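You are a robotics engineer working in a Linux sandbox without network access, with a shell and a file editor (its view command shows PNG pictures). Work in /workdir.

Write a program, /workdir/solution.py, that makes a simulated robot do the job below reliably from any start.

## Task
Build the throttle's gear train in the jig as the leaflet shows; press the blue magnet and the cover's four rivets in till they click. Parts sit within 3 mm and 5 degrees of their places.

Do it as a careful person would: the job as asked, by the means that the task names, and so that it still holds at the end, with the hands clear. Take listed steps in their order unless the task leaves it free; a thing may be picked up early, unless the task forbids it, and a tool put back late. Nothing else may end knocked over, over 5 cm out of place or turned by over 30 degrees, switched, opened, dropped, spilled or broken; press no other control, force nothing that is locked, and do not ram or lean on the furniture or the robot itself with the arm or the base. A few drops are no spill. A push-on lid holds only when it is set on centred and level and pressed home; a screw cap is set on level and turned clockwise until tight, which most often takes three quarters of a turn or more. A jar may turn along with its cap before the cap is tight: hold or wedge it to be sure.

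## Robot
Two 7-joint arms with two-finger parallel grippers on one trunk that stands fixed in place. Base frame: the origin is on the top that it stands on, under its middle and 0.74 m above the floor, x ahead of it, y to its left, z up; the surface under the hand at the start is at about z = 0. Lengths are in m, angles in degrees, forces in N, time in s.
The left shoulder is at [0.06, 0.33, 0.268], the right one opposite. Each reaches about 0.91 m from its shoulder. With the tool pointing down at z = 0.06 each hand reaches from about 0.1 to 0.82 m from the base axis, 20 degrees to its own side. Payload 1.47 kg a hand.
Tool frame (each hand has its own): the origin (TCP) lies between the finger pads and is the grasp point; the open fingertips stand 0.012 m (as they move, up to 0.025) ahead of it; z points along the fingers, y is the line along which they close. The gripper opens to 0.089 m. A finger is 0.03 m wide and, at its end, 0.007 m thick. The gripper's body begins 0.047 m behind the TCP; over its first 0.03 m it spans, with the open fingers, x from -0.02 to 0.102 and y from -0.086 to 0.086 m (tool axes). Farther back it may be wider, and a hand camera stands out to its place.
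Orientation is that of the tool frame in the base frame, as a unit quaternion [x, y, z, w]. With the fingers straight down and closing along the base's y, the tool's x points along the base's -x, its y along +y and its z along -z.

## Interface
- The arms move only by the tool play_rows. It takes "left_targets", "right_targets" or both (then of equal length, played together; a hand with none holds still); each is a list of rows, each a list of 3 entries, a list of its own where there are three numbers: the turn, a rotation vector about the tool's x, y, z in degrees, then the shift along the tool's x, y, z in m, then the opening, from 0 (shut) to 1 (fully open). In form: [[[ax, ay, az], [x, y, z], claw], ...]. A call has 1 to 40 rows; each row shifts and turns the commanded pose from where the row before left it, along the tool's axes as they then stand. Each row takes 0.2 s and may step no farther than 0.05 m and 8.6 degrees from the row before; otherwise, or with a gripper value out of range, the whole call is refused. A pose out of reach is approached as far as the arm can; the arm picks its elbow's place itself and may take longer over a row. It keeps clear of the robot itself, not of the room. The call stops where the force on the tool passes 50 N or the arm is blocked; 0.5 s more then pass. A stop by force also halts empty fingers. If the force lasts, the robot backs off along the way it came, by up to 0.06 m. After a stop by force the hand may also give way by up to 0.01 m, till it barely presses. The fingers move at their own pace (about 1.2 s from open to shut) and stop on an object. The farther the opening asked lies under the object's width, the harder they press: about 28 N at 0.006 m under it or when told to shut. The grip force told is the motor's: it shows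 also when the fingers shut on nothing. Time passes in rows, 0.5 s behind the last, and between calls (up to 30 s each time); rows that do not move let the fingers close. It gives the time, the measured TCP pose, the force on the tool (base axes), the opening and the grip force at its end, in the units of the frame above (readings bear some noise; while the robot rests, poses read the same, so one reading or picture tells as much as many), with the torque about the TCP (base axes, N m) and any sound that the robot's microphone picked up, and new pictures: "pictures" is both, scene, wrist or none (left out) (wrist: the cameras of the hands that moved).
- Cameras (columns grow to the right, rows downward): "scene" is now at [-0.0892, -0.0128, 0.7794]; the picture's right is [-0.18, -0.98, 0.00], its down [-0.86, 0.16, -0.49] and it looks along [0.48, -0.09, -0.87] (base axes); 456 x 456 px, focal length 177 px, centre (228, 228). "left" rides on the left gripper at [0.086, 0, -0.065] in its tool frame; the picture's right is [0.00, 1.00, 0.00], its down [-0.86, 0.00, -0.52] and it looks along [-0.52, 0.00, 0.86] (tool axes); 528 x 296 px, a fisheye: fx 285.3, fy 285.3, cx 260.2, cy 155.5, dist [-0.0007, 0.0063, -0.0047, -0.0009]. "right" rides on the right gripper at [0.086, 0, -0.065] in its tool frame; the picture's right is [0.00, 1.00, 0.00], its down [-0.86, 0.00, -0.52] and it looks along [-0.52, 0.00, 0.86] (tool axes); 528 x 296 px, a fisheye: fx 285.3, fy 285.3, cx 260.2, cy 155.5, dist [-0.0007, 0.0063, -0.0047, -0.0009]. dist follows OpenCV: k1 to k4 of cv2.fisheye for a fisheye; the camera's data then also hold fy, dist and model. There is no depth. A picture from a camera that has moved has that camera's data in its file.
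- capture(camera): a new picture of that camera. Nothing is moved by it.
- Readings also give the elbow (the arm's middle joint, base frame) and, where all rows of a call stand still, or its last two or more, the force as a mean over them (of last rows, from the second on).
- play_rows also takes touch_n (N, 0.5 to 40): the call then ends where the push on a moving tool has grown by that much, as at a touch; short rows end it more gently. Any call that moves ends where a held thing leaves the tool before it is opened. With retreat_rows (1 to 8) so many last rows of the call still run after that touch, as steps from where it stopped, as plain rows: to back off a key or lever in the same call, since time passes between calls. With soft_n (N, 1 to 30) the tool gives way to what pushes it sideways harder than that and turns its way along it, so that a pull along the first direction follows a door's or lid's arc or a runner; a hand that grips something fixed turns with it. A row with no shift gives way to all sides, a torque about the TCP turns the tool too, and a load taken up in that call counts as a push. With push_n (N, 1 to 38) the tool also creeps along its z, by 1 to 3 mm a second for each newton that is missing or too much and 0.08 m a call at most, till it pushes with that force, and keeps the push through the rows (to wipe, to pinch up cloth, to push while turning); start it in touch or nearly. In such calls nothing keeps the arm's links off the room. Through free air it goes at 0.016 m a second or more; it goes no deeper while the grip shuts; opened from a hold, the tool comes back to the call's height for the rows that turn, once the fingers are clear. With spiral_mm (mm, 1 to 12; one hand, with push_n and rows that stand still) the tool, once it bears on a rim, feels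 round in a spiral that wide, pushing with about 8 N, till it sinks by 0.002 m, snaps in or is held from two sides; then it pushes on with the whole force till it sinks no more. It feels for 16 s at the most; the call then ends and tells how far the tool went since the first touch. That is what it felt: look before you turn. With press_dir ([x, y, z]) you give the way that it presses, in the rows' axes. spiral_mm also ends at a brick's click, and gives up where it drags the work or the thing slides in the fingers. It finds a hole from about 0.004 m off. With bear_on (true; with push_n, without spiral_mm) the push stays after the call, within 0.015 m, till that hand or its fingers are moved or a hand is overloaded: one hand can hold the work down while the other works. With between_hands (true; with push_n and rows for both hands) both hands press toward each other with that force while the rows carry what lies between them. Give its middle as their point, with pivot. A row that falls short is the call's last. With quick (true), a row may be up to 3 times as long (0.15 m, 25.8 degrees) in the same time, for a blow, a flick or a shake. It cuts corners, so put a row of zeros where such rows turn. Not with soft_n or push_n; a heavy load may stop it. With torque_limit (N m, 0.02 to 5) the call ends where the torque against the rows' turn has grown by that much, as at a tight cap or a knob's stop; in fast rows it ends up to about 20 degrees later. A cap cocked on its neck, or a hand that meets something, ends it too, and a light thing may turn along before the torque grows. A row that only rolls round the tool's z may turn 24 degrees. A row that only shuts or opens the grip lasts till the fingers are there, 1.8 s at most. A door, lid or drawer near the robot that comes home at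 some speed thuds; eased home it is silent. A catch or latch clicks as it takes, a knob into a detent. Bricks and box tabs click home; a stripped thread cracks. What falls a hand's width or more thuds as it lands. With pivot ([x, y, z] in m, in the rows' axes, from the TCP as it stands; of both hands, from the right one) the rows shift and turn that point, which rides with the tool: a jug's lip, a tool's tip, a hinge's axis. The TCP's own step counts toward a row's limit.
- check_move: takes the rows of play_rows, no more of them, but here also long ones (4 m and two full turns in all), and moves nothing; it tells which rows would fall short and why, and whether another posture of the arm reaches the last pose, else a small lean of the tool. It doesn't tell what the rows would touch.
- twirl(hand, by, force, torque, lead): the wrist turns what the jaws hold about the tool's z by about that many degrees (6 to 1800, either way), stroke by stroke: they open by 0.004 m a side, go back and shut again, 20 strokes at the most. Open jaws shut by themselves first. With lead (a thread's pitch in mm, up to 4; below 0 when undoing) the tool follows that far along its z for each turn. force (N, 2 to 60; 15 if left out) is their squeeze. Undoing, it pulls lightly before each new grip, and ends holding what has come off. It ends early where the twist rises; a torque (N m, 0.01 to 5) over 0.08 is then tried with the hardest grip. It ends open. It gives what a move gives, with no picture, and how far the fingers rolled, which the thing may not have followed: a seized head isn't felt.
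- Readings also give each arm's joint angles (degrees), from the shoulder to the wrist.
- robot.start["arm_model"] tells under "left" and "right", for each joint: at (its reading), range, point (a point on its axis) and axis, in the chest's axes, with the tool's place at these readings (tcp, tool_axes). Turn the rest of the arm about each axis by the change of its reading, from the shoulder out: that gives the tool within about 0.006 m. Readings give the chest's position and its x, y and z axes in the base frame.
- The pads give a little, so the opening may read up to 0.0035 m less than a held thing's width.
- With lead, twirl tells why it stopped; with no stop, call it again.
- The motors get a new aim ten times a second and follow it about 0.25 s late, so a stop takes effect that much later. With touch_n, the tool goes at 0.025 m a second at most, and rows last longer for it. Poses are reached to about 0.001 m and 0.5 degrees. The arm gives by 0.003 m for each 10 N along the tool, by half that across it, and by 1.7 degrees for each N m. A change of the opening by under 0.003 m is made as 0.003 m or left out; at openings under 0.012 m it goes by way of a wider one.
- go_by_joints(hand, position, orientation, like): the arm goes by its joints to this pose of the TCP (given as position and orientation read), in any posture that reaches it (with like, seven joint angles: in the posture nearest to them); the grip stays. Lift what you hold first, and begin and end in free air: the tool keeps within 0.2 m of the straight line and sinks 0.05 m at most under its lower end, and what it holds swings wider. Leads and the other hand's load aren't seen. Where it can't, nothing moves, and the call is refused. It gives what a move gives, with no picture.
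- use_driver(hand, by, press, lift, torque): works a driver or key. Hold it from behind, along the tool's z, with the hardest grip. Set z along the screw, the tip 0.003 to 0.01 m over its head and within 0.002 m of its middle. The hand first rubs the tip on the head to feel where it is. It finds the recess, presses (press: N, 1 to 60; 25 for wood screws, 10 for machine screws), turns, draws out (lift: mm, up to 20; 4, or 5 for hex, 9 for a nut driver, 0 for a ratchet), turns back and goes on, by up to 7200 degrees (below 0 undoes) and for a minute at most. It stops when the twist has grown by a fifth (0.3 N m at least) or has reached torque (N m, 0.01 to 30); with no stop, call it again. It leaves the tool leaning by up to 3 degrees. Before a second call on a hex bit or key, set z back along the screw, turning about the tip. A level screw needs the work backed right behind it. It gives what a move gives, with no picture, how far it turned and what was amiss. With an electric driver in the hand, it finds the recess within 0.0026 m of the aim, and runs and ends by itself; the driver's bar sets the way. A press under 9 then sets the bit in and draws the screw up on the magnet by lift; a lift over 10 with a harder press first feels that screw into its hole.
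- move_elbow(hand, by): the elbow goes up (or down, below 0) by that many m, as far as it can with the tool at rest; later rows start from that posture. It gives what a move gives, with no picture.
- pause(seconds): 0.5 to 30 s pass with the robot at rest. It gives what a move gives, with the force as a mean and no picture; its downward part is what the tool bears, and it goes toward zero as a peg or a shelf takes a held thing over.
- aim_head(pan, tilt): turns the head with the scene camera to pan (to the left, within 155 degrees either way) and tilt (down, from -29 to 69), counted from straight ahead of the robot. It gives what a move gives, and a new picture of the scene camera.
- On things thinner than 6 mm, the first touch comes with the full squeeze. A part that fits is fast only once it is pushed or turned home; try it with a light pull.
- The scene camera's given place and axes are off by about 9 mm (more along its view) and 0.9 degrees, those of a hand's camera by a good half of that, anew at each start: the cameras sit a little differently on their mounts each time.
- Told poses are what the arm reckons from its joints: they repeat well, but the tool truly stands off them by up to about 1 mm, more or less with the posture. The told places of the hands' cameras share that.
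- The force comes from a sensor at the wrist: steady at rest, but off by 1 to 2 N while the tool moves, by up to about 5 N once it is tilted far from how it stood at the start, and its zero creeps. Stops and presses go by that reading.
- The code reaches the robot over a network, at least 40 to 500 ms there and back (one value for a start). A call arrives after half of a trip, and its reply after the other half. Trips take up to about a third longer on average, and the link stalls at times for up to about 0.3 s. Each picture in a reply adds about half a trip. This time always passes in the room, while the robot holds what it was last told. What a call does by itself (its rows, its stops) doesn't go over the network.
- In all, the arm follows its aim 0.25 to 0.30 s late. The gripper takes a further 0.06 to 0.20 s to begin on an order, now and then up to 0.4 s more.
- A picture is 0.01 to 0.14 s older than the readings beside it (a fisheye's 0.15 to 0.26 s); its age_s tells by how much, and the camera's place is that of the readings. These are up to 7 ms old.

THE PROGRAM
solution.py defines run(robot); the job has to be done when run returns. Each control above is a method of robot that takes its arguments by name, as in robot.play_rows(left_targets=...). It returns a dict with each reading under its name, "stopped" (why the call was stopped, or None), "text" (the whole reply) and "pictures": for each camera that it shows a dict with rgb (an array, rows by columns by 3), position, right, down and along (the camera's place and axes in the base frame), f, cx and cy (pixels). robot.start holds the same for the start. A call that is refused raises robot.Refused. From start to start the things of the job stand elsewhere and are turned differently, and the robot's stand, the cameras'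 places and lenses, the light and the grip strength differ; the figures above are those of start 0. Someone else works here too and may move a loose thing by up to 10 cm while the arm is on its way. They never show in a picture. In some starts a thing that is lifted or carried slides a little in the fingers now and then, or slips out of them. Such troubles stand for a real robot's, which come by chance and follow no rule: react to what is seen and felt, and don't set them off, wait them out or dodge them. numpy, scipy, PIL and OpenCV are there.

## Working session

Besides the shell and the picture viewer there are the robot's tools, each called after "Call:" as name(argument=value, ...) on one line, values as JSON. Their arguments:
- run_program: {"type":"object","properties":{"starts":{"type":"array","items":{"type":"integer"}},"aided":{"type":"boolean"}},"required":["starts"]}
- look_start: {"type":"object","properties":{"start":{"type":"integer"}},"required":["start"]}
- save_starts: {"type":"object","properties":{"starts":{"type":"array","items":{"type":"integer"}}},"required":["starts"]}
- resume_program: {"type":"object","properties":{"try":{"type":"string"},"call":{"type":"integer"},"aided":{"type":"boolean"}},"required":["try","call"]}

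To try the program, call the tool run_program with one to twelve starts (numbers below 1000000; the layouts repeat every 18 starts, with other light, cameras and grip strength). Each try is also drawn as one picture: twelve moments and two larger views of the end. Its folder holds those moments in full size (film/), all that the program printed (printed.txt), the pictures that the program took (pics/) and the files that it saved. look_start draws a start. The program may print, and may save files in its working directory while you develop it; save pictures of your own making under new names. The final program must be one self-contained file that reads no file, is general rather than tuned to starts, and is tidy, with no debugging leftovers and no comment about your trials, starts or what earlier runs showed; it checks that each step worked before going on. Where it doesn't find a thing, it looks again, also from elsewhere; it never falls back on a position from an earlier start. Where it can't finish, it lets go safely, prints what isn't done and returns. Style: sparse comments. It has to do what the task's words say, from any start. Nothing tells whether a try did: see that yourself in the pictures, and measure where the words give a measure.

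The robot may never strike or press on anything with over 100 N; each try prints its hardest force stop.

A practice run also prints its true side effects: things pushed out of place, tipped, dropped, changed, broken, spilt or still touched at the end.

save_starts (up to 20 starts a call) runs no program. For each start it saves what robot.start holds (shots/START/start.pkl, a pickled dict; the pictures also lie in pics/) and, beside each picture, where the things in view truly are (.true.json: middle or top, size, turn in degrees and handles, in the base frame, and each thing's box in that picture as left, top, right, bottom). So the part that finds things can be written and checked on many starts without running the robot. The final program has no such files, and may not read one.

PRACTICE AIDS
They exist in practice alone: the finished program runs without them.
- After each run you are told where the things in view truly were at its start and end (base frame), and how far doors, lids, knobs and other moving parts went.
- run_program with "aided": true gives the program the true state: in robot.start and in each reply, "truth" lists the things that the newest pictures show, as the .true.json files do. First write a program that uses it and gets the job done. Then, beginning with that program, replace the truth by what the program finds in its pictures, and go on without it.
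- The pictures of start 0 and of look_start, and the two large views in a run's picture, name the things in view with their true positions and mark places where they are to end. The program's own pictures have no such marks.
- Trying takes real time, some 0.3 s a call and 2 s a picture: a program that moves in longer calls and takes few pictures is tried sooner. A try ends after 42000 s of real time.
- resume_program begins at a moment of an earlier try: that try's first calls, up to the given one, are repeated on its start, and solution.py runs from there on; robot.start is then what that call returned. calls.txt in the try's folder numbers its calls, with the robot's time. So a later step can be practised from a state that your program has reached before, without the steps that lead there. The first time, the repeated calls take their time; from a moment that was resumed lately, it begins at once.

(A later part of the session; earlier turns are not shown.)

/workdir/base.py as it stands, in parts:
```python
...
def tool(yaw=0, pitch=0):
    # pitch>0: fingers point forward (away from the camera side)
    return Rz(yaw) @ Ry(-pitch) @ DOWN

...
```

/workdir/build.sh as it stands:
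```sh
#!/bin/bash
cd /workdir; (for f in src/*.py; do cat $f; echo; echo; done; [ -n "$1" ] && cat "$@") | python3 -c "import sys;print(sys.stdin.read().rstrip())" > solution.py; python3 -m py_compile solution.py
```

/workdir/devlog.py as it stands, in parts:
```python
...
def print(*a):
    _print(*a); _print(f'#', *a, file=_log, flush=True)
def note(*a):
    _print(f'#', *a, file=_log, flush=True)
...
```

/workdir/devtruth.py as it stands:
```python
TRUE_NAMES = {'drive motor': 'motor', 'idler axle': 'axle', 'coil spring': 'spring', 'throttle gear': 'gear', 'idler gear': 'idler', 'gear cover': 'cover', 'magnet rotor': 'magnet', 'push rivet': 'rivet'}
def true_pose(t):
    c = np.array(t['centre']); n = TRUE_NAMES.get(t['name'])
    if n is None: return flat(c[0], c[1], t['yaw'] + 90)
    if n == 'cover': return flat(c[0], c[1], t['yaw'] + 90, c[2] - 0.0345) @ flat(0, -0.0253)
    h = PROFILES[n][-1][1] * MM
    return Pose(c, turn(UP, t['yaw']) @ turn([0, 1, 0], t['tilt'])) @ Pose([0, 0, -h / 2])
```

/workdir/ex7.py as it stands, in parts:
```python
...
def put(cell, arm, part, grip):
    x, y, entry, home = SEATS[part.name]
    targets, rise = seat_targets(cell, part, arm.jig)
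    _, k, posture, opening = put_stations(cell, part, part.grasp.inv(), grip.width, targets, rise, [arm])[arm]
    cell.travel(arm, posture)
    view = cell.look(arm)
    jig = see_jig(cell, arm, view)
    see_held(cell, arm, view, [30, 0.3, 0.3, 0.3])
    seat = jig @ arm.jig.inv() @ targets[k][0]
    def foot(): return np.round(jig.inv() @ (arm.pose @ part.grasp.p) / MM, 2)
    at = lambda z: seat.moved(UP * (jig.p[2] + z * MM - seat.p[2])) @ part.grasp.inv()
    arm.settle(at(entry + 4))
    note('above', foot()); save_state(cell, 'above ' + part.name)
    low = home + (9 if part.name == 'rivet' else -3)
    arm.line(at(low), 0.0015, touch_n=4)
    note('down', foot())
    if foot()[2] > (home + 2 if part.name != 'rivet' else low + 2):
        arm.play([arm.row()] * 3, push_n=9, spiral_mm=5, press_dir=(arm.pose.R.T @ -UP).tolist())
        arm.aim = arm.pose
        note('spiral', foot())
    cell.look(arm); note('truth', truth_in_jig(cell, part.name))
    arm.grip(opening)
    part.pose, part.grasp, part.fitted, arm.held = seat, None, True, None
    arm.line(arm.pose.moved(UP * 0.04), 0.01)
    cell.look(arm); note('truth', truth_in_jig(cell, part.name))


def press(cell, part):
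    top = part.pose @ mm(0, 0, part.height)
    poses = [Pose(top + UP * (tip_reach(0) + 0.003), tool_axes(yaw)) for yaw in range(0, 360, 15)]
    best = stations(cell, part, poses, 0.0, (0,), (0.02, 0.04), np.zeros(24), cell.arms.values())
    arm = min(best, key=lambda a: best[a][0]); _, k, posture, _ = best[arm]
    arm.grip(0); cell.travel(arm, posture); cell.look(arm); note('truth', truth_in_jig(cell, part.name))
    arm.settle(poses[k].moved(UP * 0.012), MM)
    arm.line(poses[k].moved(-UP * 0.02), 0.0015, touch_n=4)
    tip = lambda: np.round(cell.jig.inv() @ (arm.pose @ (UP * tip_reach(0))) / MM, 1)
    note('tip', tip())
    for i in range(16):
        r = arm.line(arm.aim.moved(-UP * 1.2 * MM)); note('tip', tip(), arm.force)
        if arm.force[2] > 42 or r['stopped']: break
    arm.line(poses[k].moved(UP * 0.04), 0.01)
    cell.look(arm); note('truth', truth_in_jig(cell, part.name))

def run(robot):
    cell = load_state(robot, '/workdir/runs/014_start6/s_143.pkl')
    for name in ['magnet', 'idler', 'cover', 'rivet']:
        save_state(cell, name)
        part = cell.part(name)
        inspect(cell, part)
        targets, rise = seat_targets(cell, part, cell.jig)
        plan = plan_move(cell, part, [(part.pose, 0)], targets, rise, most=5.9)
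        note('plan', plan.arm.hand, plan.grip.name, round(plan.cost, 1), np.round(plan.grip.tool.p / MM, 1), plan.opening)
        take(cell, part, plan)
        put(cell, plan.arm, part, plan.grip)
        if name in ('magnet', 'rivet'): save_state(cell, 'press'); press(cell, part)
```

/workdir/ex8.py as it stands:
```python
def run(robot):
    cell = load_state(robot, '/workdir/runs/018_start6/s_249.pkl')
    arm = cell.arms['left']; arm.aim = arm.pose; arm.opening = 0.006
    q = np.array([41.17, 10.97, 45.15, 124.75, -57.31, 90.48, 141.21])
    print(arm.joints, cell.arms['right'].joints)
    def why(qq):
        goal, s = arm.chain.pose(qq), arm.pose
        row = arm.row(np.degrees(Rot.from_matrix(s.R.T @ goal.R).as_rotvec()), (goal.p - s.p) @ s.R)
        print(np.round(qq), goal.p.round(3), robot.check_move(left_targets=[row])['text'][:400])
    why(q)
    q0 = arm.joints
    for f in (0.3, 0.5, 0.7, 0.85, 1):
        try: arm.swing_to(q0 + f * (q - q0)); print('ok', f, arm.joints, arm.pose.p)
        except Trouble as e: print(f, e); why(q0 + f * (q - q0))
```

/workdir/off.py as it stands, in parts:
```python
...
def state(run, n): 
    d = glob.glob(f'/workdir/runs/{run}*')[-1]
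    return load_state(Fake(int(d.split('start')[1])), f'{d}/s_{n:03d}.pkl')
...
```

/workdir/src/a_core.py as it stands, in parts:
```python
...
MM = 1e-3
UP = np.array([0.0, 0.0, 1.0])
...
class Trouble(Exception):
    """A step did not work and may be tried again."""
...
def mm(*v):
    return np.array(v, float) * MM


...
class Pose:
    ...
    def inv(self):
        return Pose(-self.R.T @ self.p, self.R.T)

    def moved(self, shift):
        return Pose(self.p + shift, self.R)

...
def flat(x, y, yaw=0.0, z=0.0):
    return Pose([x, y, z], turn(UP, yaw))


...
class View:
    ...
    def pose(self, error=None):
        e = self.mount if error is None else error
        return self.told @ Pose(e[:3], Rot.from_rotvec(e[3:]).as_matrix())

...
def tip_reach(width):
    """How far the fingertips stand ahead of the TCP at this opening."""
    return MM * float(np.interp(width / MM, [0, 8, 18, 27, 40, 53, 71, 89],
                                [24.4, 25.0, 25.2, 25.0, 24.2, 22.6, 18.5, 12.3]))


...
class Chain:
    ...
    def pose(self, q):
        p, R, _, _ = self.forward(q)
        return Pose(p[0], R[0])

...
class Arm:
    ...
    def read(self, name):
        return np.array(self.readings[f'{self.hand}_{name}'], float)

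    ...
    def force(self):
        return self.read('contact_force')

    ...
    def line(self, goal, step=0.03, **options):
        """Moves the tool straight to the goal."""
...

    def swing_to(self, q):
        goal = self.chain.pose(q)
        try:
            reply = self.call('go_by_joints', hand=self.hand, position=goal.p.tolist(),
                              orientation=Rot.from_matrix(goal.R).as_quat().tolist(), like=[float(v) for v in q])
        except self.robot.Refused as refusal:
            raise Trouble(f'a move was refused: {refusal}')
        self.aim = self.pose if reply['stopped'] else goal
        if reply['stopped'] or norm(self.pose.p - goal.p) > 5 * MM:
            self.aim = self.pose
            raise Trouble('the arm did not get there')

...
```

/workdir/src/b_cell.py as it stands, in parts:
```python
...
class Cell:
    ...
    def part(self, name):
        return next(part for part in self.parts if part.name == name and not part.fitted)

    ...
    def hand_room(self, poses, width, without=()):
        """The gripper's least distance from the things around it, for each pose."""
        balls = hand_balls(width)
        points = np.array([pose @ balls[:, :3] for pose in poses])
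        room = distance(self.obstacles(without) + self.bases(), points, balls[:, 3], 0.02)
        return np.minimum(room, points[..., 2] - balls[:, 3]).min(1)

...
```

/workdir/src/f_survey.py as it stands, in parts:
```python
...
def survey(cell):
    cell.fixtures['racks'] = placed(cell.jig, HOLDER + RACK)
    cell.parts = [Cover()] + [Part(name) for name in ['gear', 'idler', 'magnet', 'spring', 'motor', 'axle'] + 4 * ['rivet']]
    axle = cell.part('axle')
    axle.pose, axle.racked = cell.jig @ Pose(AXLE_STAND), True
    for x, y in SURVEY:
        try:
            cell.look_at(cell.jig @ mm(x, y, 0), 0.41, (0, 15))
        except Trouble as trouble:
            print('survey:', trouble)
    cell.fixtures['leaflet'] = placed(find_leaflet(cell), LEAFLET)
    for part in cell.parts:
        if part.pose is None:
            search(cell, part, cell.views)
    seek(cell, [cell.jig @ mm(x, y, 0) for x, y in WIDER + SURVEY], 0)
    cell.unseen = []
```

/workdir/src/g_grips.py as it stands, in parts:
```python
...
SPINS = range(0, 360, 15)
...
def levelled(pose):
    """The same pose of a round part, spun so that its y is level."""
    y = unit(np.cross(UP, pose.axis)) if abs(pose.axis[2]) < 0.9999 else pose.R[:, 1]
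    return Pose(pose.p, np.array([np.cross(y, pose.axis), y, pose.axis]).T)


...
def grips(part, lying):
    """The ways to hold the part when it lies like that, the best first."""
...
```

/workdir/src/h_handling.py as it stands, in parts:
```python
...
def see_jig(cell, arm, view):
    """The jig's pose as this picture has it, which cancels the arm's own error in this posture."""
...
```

View /workdir/v/m.png

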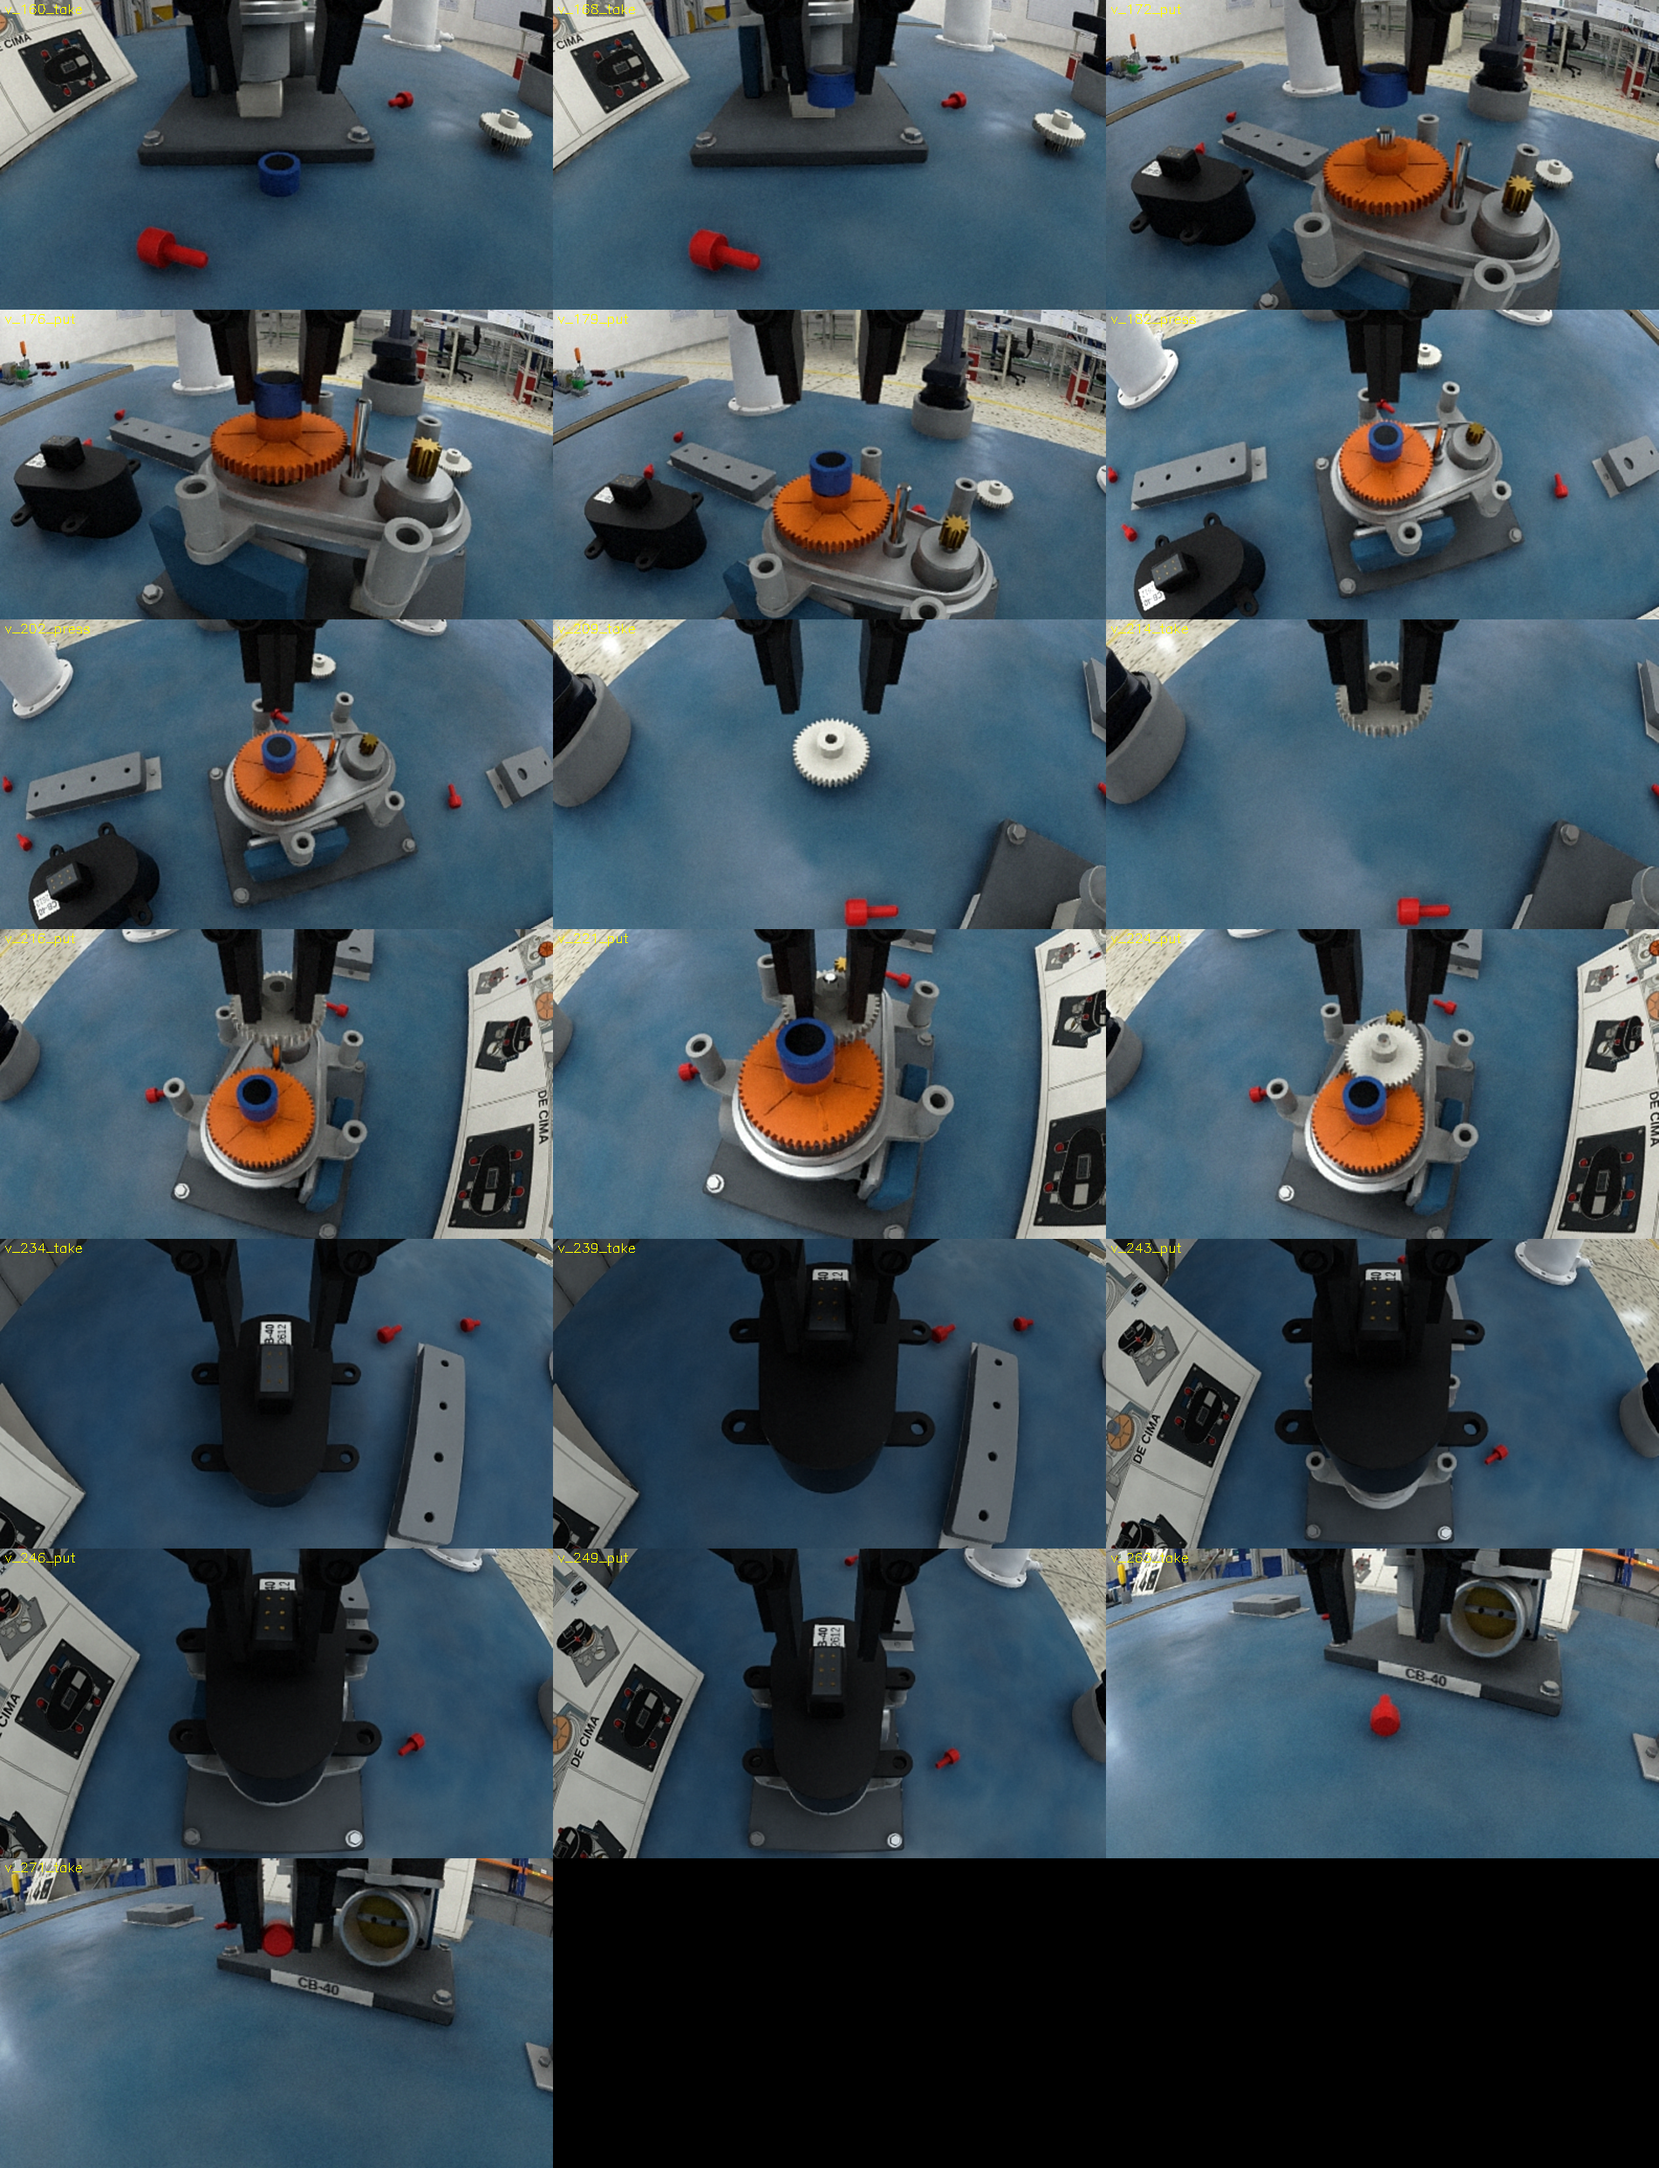

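```bash
cd /workdir && python3 - <<'E'
s=open('src/a_core.py').read()
s=s.replace("""    def swing_to(self, q):
        goal = self.chain.pose(q)
""","""    def swing_to(self, q, halvings=2):
        goal = self.chain.pose(q)
""")
s=s.replace("""            raise Trouble(f'a move was refused: {refusal}')
""","""            if not halvings:
                raise Trouble(f'a move was refused: {refusal}')
            self.swing_to((self.joints + q) / 2, halvings - 1)
            return self.swing_to(q, halvings - 1)
""")
open('src/a_core.py','w').write(s)
s=open('ex7.py').read()
s=s.replace("014_start6/s_143.pkl","018_start6/s_249.pkl").replace("['magnet', 'idler', 'cover', 'rivet']","4 * ['rivet']")
s=s.replace("    jig = see_jig(cell, arm, view)\n","    jig = see_jig(cell, arm, view) if part.name != 'rivet' else arm.jig\n")
s=s.replace("        note('plan',","        if plan is None: cell.parts.remove(part); note('NO PLAN'); continue\n        note('plan',")
s=s.replace("""r = arm.line(arm.aim.moved(-UP * 1.2 * MM)); note('tip', tip(), arm.force)
        if arm.force[2] > 42 or r['stopped']: break""","""r = arm.line(arm.aim.moved(-UP * 1.5 * MM + arm.force * [1, 1, 0] * 0.3 * MM)); note('tip', tip(), arm.force)
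        if arm.force[2] > 42 or r['stopped'] or 'snap' in r['text']: break""")
s=s.replace("arm.line(poses[k].moved(-UP * 0.02), 0.0015, touch_n=4)","arm.line(poses[k].moved(-UP * 0.025), 0.0015, touch_n=4)")
open('ex7.py','w').write(s)
E
./build.sh devlog.py devtruth.py devstate.py ex7.py
```

```text
(no output)
```

Call:
resume_program(try="018_start6", call=249, aided=true)

```text
start 6: the program crashed; ended at 437 s after 19 calls; force stops 0; side effects: gear rivet3 is still touched; picture: runs/020_start6/film.png
truly, at the start (base frame, m): drive motor middle [0.304, 0.415, 0.032], turned 172.0 degrees; idler axle middle [0.4, 0.345, 0.029], turned -90.0 degrees; coil spring middle [0.321, 0.266, 0.006], turned -63.0 degrees; throttle gear middle [0.231, 0.226, 0.008], turned 176.0 degrees; idler gear middle [0.184, 0.094, 0.014], turned -130.0 degrees; gear cover middle [0.397, -0.183, 0.035], turned -70.0 degrees; magnet rotor middle [0.35, 0.127, 0.007], turned -92.0 degrees; push rivet middle [0.389, 0.177, 0.007], turned 165.0 degrees; push rivet middle [0.24, -0.348, 0.007], turned -145.0 degrees; push rivet middle [0.246, 0.027, 0.007], turned 30.0 degrees; push rivet middle [0.328, -0.296, 0.007], turned -129.0 degrees; gear train leaflet middle [0.641, 0.115, 0.133], turned -101.0 degrees
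truly, at the end (base frame, m): gear cover middle [0.36, 0.023, 0.113], turned -90.0 degrees; push rivet middle [0.389, 0.177, 0.007], turned 165.0 degrees; push rivet middle [0.24, -0.348, 0.007], turned -145.0 degrees; push rivet middle [0.246, 0.026, 0.052], turned -63.0 degrees; push rivet middle [0.328, -0.296, 0.007], turned -129.0 degrees; gear train leaflet middle [0.641, 0.115, 0.133], turned -101.0 degrees
Traceback (most recent call last):
  File "solution.py", line 1698, in run
    put(cell, plan.arm, part, plan.grip)
    ~~~^^^^^^^^^^^^^^^^^^^^^^^^^^^^^^^^^
  File "solution.py", line 1647, in put
    _, k, posture, opening = put_stations(cell, part, part.grasp.inv(), grip.width, targets, rise, [arm])[arm]
                             ~~~~~~~~~~~~~~~~~~~~~~~~~~~~~~~~~~~~~~~~~~~~~~~~~~~~~~~~~~~~~~~~~~~~~~~~~~~~^^^^^
KeyError: <<run_path>.Arm object at 0x7f7908bed6a0>
```

```bash
cd /workdir && sed -i 's/| cut/| grep -v "line<settle" | sed "s\/stopped in row \\([0-9]*\\) ([a-z]* hand): the force on the tool changed.*\/TOUCH \\1\/; s\/; the commanded pose.*\/\/" | cut/' lg.sh && cat lg.sh && W=330 ./lg.sh 020 190 | grep -v "^# tip"
```

```text
#!/bin/bash
# lg.sh run [n] : log without the joint moves
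f=$(ls -d runs/$1* | tail -1); grep -v " look<\| swing_to<" $f/log.txt | grep -v "line<settle" | sed "s/stopped in row \([0-9]*\) ([a-z]* hand): the force on the tool changed.*/TOUCH \1/; s/; the commanded pose.*//" | cut -c1-${W:-260} | tail -${2:-80}
# STATE 249 rivet
# inspect rivet 0.97 err [ 0.4  0.8 -0. ] tilt 90/90 yaw -151/30.0
# plan left (14, 4) 8.3 [23.3  0.  23.9] 0.026000000000000002
255 t414.9 c4 r134 l grip<take<run<<module> 1  p [195.5, 563.6, 347.3] F [0.2, 0.0, -0.4] w 26.4 g 0.0  
# hover rivet 0.97 1.0 [ 0.65 -0.46  0.  ] err [ 1.   0.3 -0. ] tilt 90/90 yaw -151/30.0
265 t432.9 c4 r144 l line<take<run<<module> 8 {'touch_n': 6} p [237.9, 21.9, 30.7] F [0.4, 0.2, 0.1] w 26.4 g 0.1  
266 t434.8 c4 r145 l grip<take<run<<module> 1  p [237.9, 22.0, 30.5] F [0.6, 0.2, -0.1] w 14.0 g 19.1  
267 t436.5 c4 r146 l line<take<run<<module> 5  p [237.5, 21.9, 75.3] F [0.8, 0.3, -0.3] w 14.0 g 19.1  
# held rivet 0.97 0.83 [ 0.56 -0.09  0.22] 0.1
```

```bash
cd /workdir && cat > t7.py <<'E'
from off import *
cell = state('018', 249); part = cell.part('rivet'); part.pose = levelled(part.pose)
for g in grips(part, part.pose)[:14]:
    pitch = np.degrees(np.arctan2(-g.tool.R[2, 0], -g.tool.R[2, 2]))
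    tip = g.tool @ (UP * tip_reach(g.width)); head = g.tool.inv() @ mm(0, 0, 21) - UP * tip_reach(g.width)
    print(f'pitch {pitch:.0f} cost {g.cost:.1f} w {g.width*1e3:.0f} head in pad', head * 1e3, g.spins[0])
    for up in (5, 9, 12):
        tools = [cell.jig @ Pose(mm(-52.15, 0, 87.5 + up)) @ flat(0, 0, s) @ g.tool for s in SPINS]
        r = np.minimum(cell.hand_room(tools, g.width + 0.005, [part]), cell.hand_room(tools, g.width, [part]))
        print('    ', up, ' '.join(f'{x*1e3:4.0f}' for x in r))
E
python3 t7.py
```

```text
pitch -30 cost 3.0 w 14 head in pad [10.5  0.  -4.4] 180
     5  -12  -13  -17  -17  -14  -10   -5   -4   -1    2    3    3    3    3    3    2   -0   -4   -5   -8  -13  -17  -17  -13
     9  -10  -13  -13  -13  -13   -9   -4   -2   -0    2    5    6    6    6    5    2    0   -1   -4   -7  -13  -13  -13  -13
     12  -10  -10  -13  -11  -10   -9   -4   -1    0    2    5    8    8    8    5    2    0   -1   -3   -7  -10  -11  -13  -10
pitch 30 cost 3.0 w 14 head in pad [-10.5   0.   -4.4] 0
     5    3    3    3    2   -0   -4   -5   -8  -13  -17  -17  -13  -12  -13  -17  -17  -14  -10   -5   -4   -1    2    3    3
     9    6    6    5    2    0   -1   -4   -7  -13  -13  -13  -13  -10  -13  -13  -13  -13   -9   -4   -2   -0    2    5    6
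     12    8    8    5    2    0   -1   -3   -7  -10  -11  -13  -10  -10  -10  -13  -11  -10   -9   -4   -1    0    2    5    8
pitch -60 cost 3.0 w 14 head in pad [ 9.13  0.   -3.5 ] 180
     5  -18  -18  -21  -20  -18  -12   -5   -2   -1   -0   -0   -0  -20   -0   -0   -1   -2   -2   -5   -8  -13  -20  -21  -19
     9  -15  -17  -17  -17  -16  -11   -5   -2    0    1    1    1  -20    1    1    1   -0   -2   -5   -8  -13  -17  -17  -17
     12  -14  -16  -17  -17  -16  -10   -5   -1    0    2    2    2  -20    2    2    2    0   -1   -5   -8  -13  -17  -17  -15
pitch 60 cost 3.0 w 14 head in pad [-9.13  0.   -3.5 ] 0
     5  -20   -0   -0   -1   -2   -2   -5   -8  -13  -20  -21  -19  -18  -18  -21  -20  -18  -12   -5   -2   -1   -0   -0   -0
     9  -20    1    1    1   -0   -2   -5   -8  -13  -17  -17  -17  -15  -17  -17  -17  -16  -11   -5   -2    0    1    1    1
     12  -20    2    2    2    0   -1   -5   -8  -13  -17  -17  -15  -14  -16  -17  -17  -16  -10   -5   -1    0    2    2    2
pitch -15 cost 3.5 w 14 head in pad [11.13  0.   -4.48] 180
     5  -10  -12  -14  -13  -11   -9   -5   -4   -2    2    5    5    5    5    5    3   -1   -5   -5   -8  -11  -12  -14  -12
     9   -9  -11  -14  -12   -9   -7   -4   -2   -1    3    6    9    9    9    6    3   -0   -2   -4   -6   -7  -12  -14  -11
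     12   -8  -11  -13  -11   -8   -4   -3   -0    1    3    6    9   12   10    6    3    1   -0   -1   -4   -7  -11  -13  -11
pitch 15 cost 3.5 w 14 head in pad [-11.13   0.    -4.48] 0
     5    5    5    5    3   -1   -5   -5   -8  -11  -12  -14  -12  -10  -12  -14  -13  -11   -9   -5   -4   -2    2    5    5
     9    9    9    6    3   -0   -2   -4   -6   -7  -12  -14  -11   -9  -11  -14  -12   -9   -7   -4   -2   -1    3    6    9
     12   12   10    6    3    1   -0   -1   -4   -7  -11  -13  -11   -8  -11  -13  -11   -8   -4   -3   -0    1    3    6    9
pitch -75 cost 3.5 w 14 head in pad [ 5.65  0.   -2.84] 180
     5  -22  -22  -23  -22  -21  -18  -17   -8   -3   -2   -1   -1  -45   -1   -1   -2   -3   -3   -5   -8  -14  -21  -23  -22
     9  -18  -19  -19  -19  -18  -14  -14   -5   -2   -2   -1   -1  -45   -1   -1   -2   -2   -2   -5   -8  -13  -19  -19  -19
     12  -16  -16  -18  -18  -16  -12  -11   -2   -2   -1   -1   -1  -45   -1   -1   -1   -2   -2   -4   -8  -13  -18  -18  -16
pitch 75 cost 3.5 w 14 head in pad [-5.65  0.   -2.84] 0
     5  -45   -1   -1   -2   -3   -3   -5   -8  -14  -21  -23  -22  -22  -22  -23  -22  -21  -18  -17   -8   -3   -2   -1   -1
     9  -45   -1   -1   -2   -2   -2   -5   -8  -13  -19  -19  -19  -18  -19  -19  -19  -18  -14  -14   -5   -2   -2   -1   -1
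     12  -45   -1   -1   -1   -2   -2   -4   -8  -13  -18  -18  -16  -16  -16  -18  -18  -16  -12  -11   -2   -2   -1   -1   -1
pitch -45 cost 3.6 w 14 head in pad [ 9.94  0.   -2.94] 180
     5  -14  -16  -18  -18  -15  -10   -5   -3    0    2    2    2    2    2    2    2    0   -2   -5   -8  -13  -18  -18  -16
     9  -13  -14  -16  -16  -14  -10   -5   -1    0    2    4    4    4    4    4    2    0   -1   -5   -8  -13  -16  -16  -14
     12  -11  -11  -15  -15  -14  -10   -4   -1    0    2    5    6    6    6    5    2    0   -0   -3   -7  -13  -15  -15  -12
pitch 45 cost 3.6 w 14 head in pad [-9.94  0.   -2.94] 0
     5    2    2    2    2    0   -2   -5   -8  -13  -18  -18  -16  -14  -16  -18  -18  -15  -10   -5   -3    0    2    2    2
     9    4    4    4    2    0   -1   -5   -8  -13  -16  -16  -14  -13  -14  -16  -16  -14  -10   -5   -1    0    2    4    4
     12    6    6    5    2    0   -0   -3   -7  -13  -15  -15  -12  -11  -11  -15  -15  -14  -10   -4   -1    0    2    5    6
pitch -90 cost 4.4 w 14 head in pad [-10.5   0.   -4. ] 180
     5  -43  -24  -23  -25  -25  -22  -21   -8    1    3    6   -5  -52   -4    6    3    1   -1   -5   -8  -13  -15  -15  -46
     9  -41  -22  -21  -21  -21  -20  -18   -4    1    3    6   -3  -52   -2    6    3    1   -1   -5   -8  -11  -11  -14  -44
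     12  -40  -21  -18  -18  -18  -18  -15   -1    1    3    6   -1  -52   -0    6    3    1   -1   -5   -8   -8   -8  -14  -43
pitch 90 cost 4.4 w 14 head in pad [10.5  0.  -4. ] 0
     5  -52   -4    6    3    1   -1   -5   -8  -13  -15  -15  -46  -43  -24  -23  -25  -25  -22  -21   -8    1    3    6   -5
     9  -52   -2    6    3    1   -1   -5   -8  -11  -11  -14  -44  -41  -22  -21  -23  -21  -20  -18   -4    1    3    6   -3
     12  -52   -0    6    3    1   -1   -5   -8   -8   -8  -14  -43  -40  -21  -18  -23  -18  -18  -15   -1    1    3    6   -1
pitch -105 cost 4.5 w 14 head in pad [-10.52   0.    -3.87] 180
     5  -47  -55  -30  -30  -30  -29  -26  -11   -1    3    5  -14  -60  -13    5    3    1   -6  -13   -8  -17  -23  -29  -59
     9  -46  -53  -27  -27  -27  -27  -23  -11    1    3    6  -14  -60  -13    6    3    1   -2   -9   -8  -16  -22  -26  -59
     12  -45  -51  -30  -30  -30  -30  -23  -11    1    3    6  -14  -61  -13    6    3    1   -1   -6   -8  -14  -20  -24  -59
pitch 105 cost 4.5 w 14 head in pad [10.52  0.   -3.87] 0
     5  -60  -13  -12  -12  -12  -12  -13  -12  -17  -23  -29  -59  -47  -55  -30  -30  -30  -29  -26  -12  -12  -12  -12  -14
     9  -60  -13   -8   -8   -8   -8   -9   -8  -16  -22  -26  -59  -46  -53  -27  -27  -27  -27  -23  -11   -8   -8   -8  -14
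     12  -61  -13   -5   -5   -5   -5   -6   -8  -14  -20  -24  -59  -45  -51  -30  -30  -30  -30  -23  -11   -5   -5   -5  -14
```

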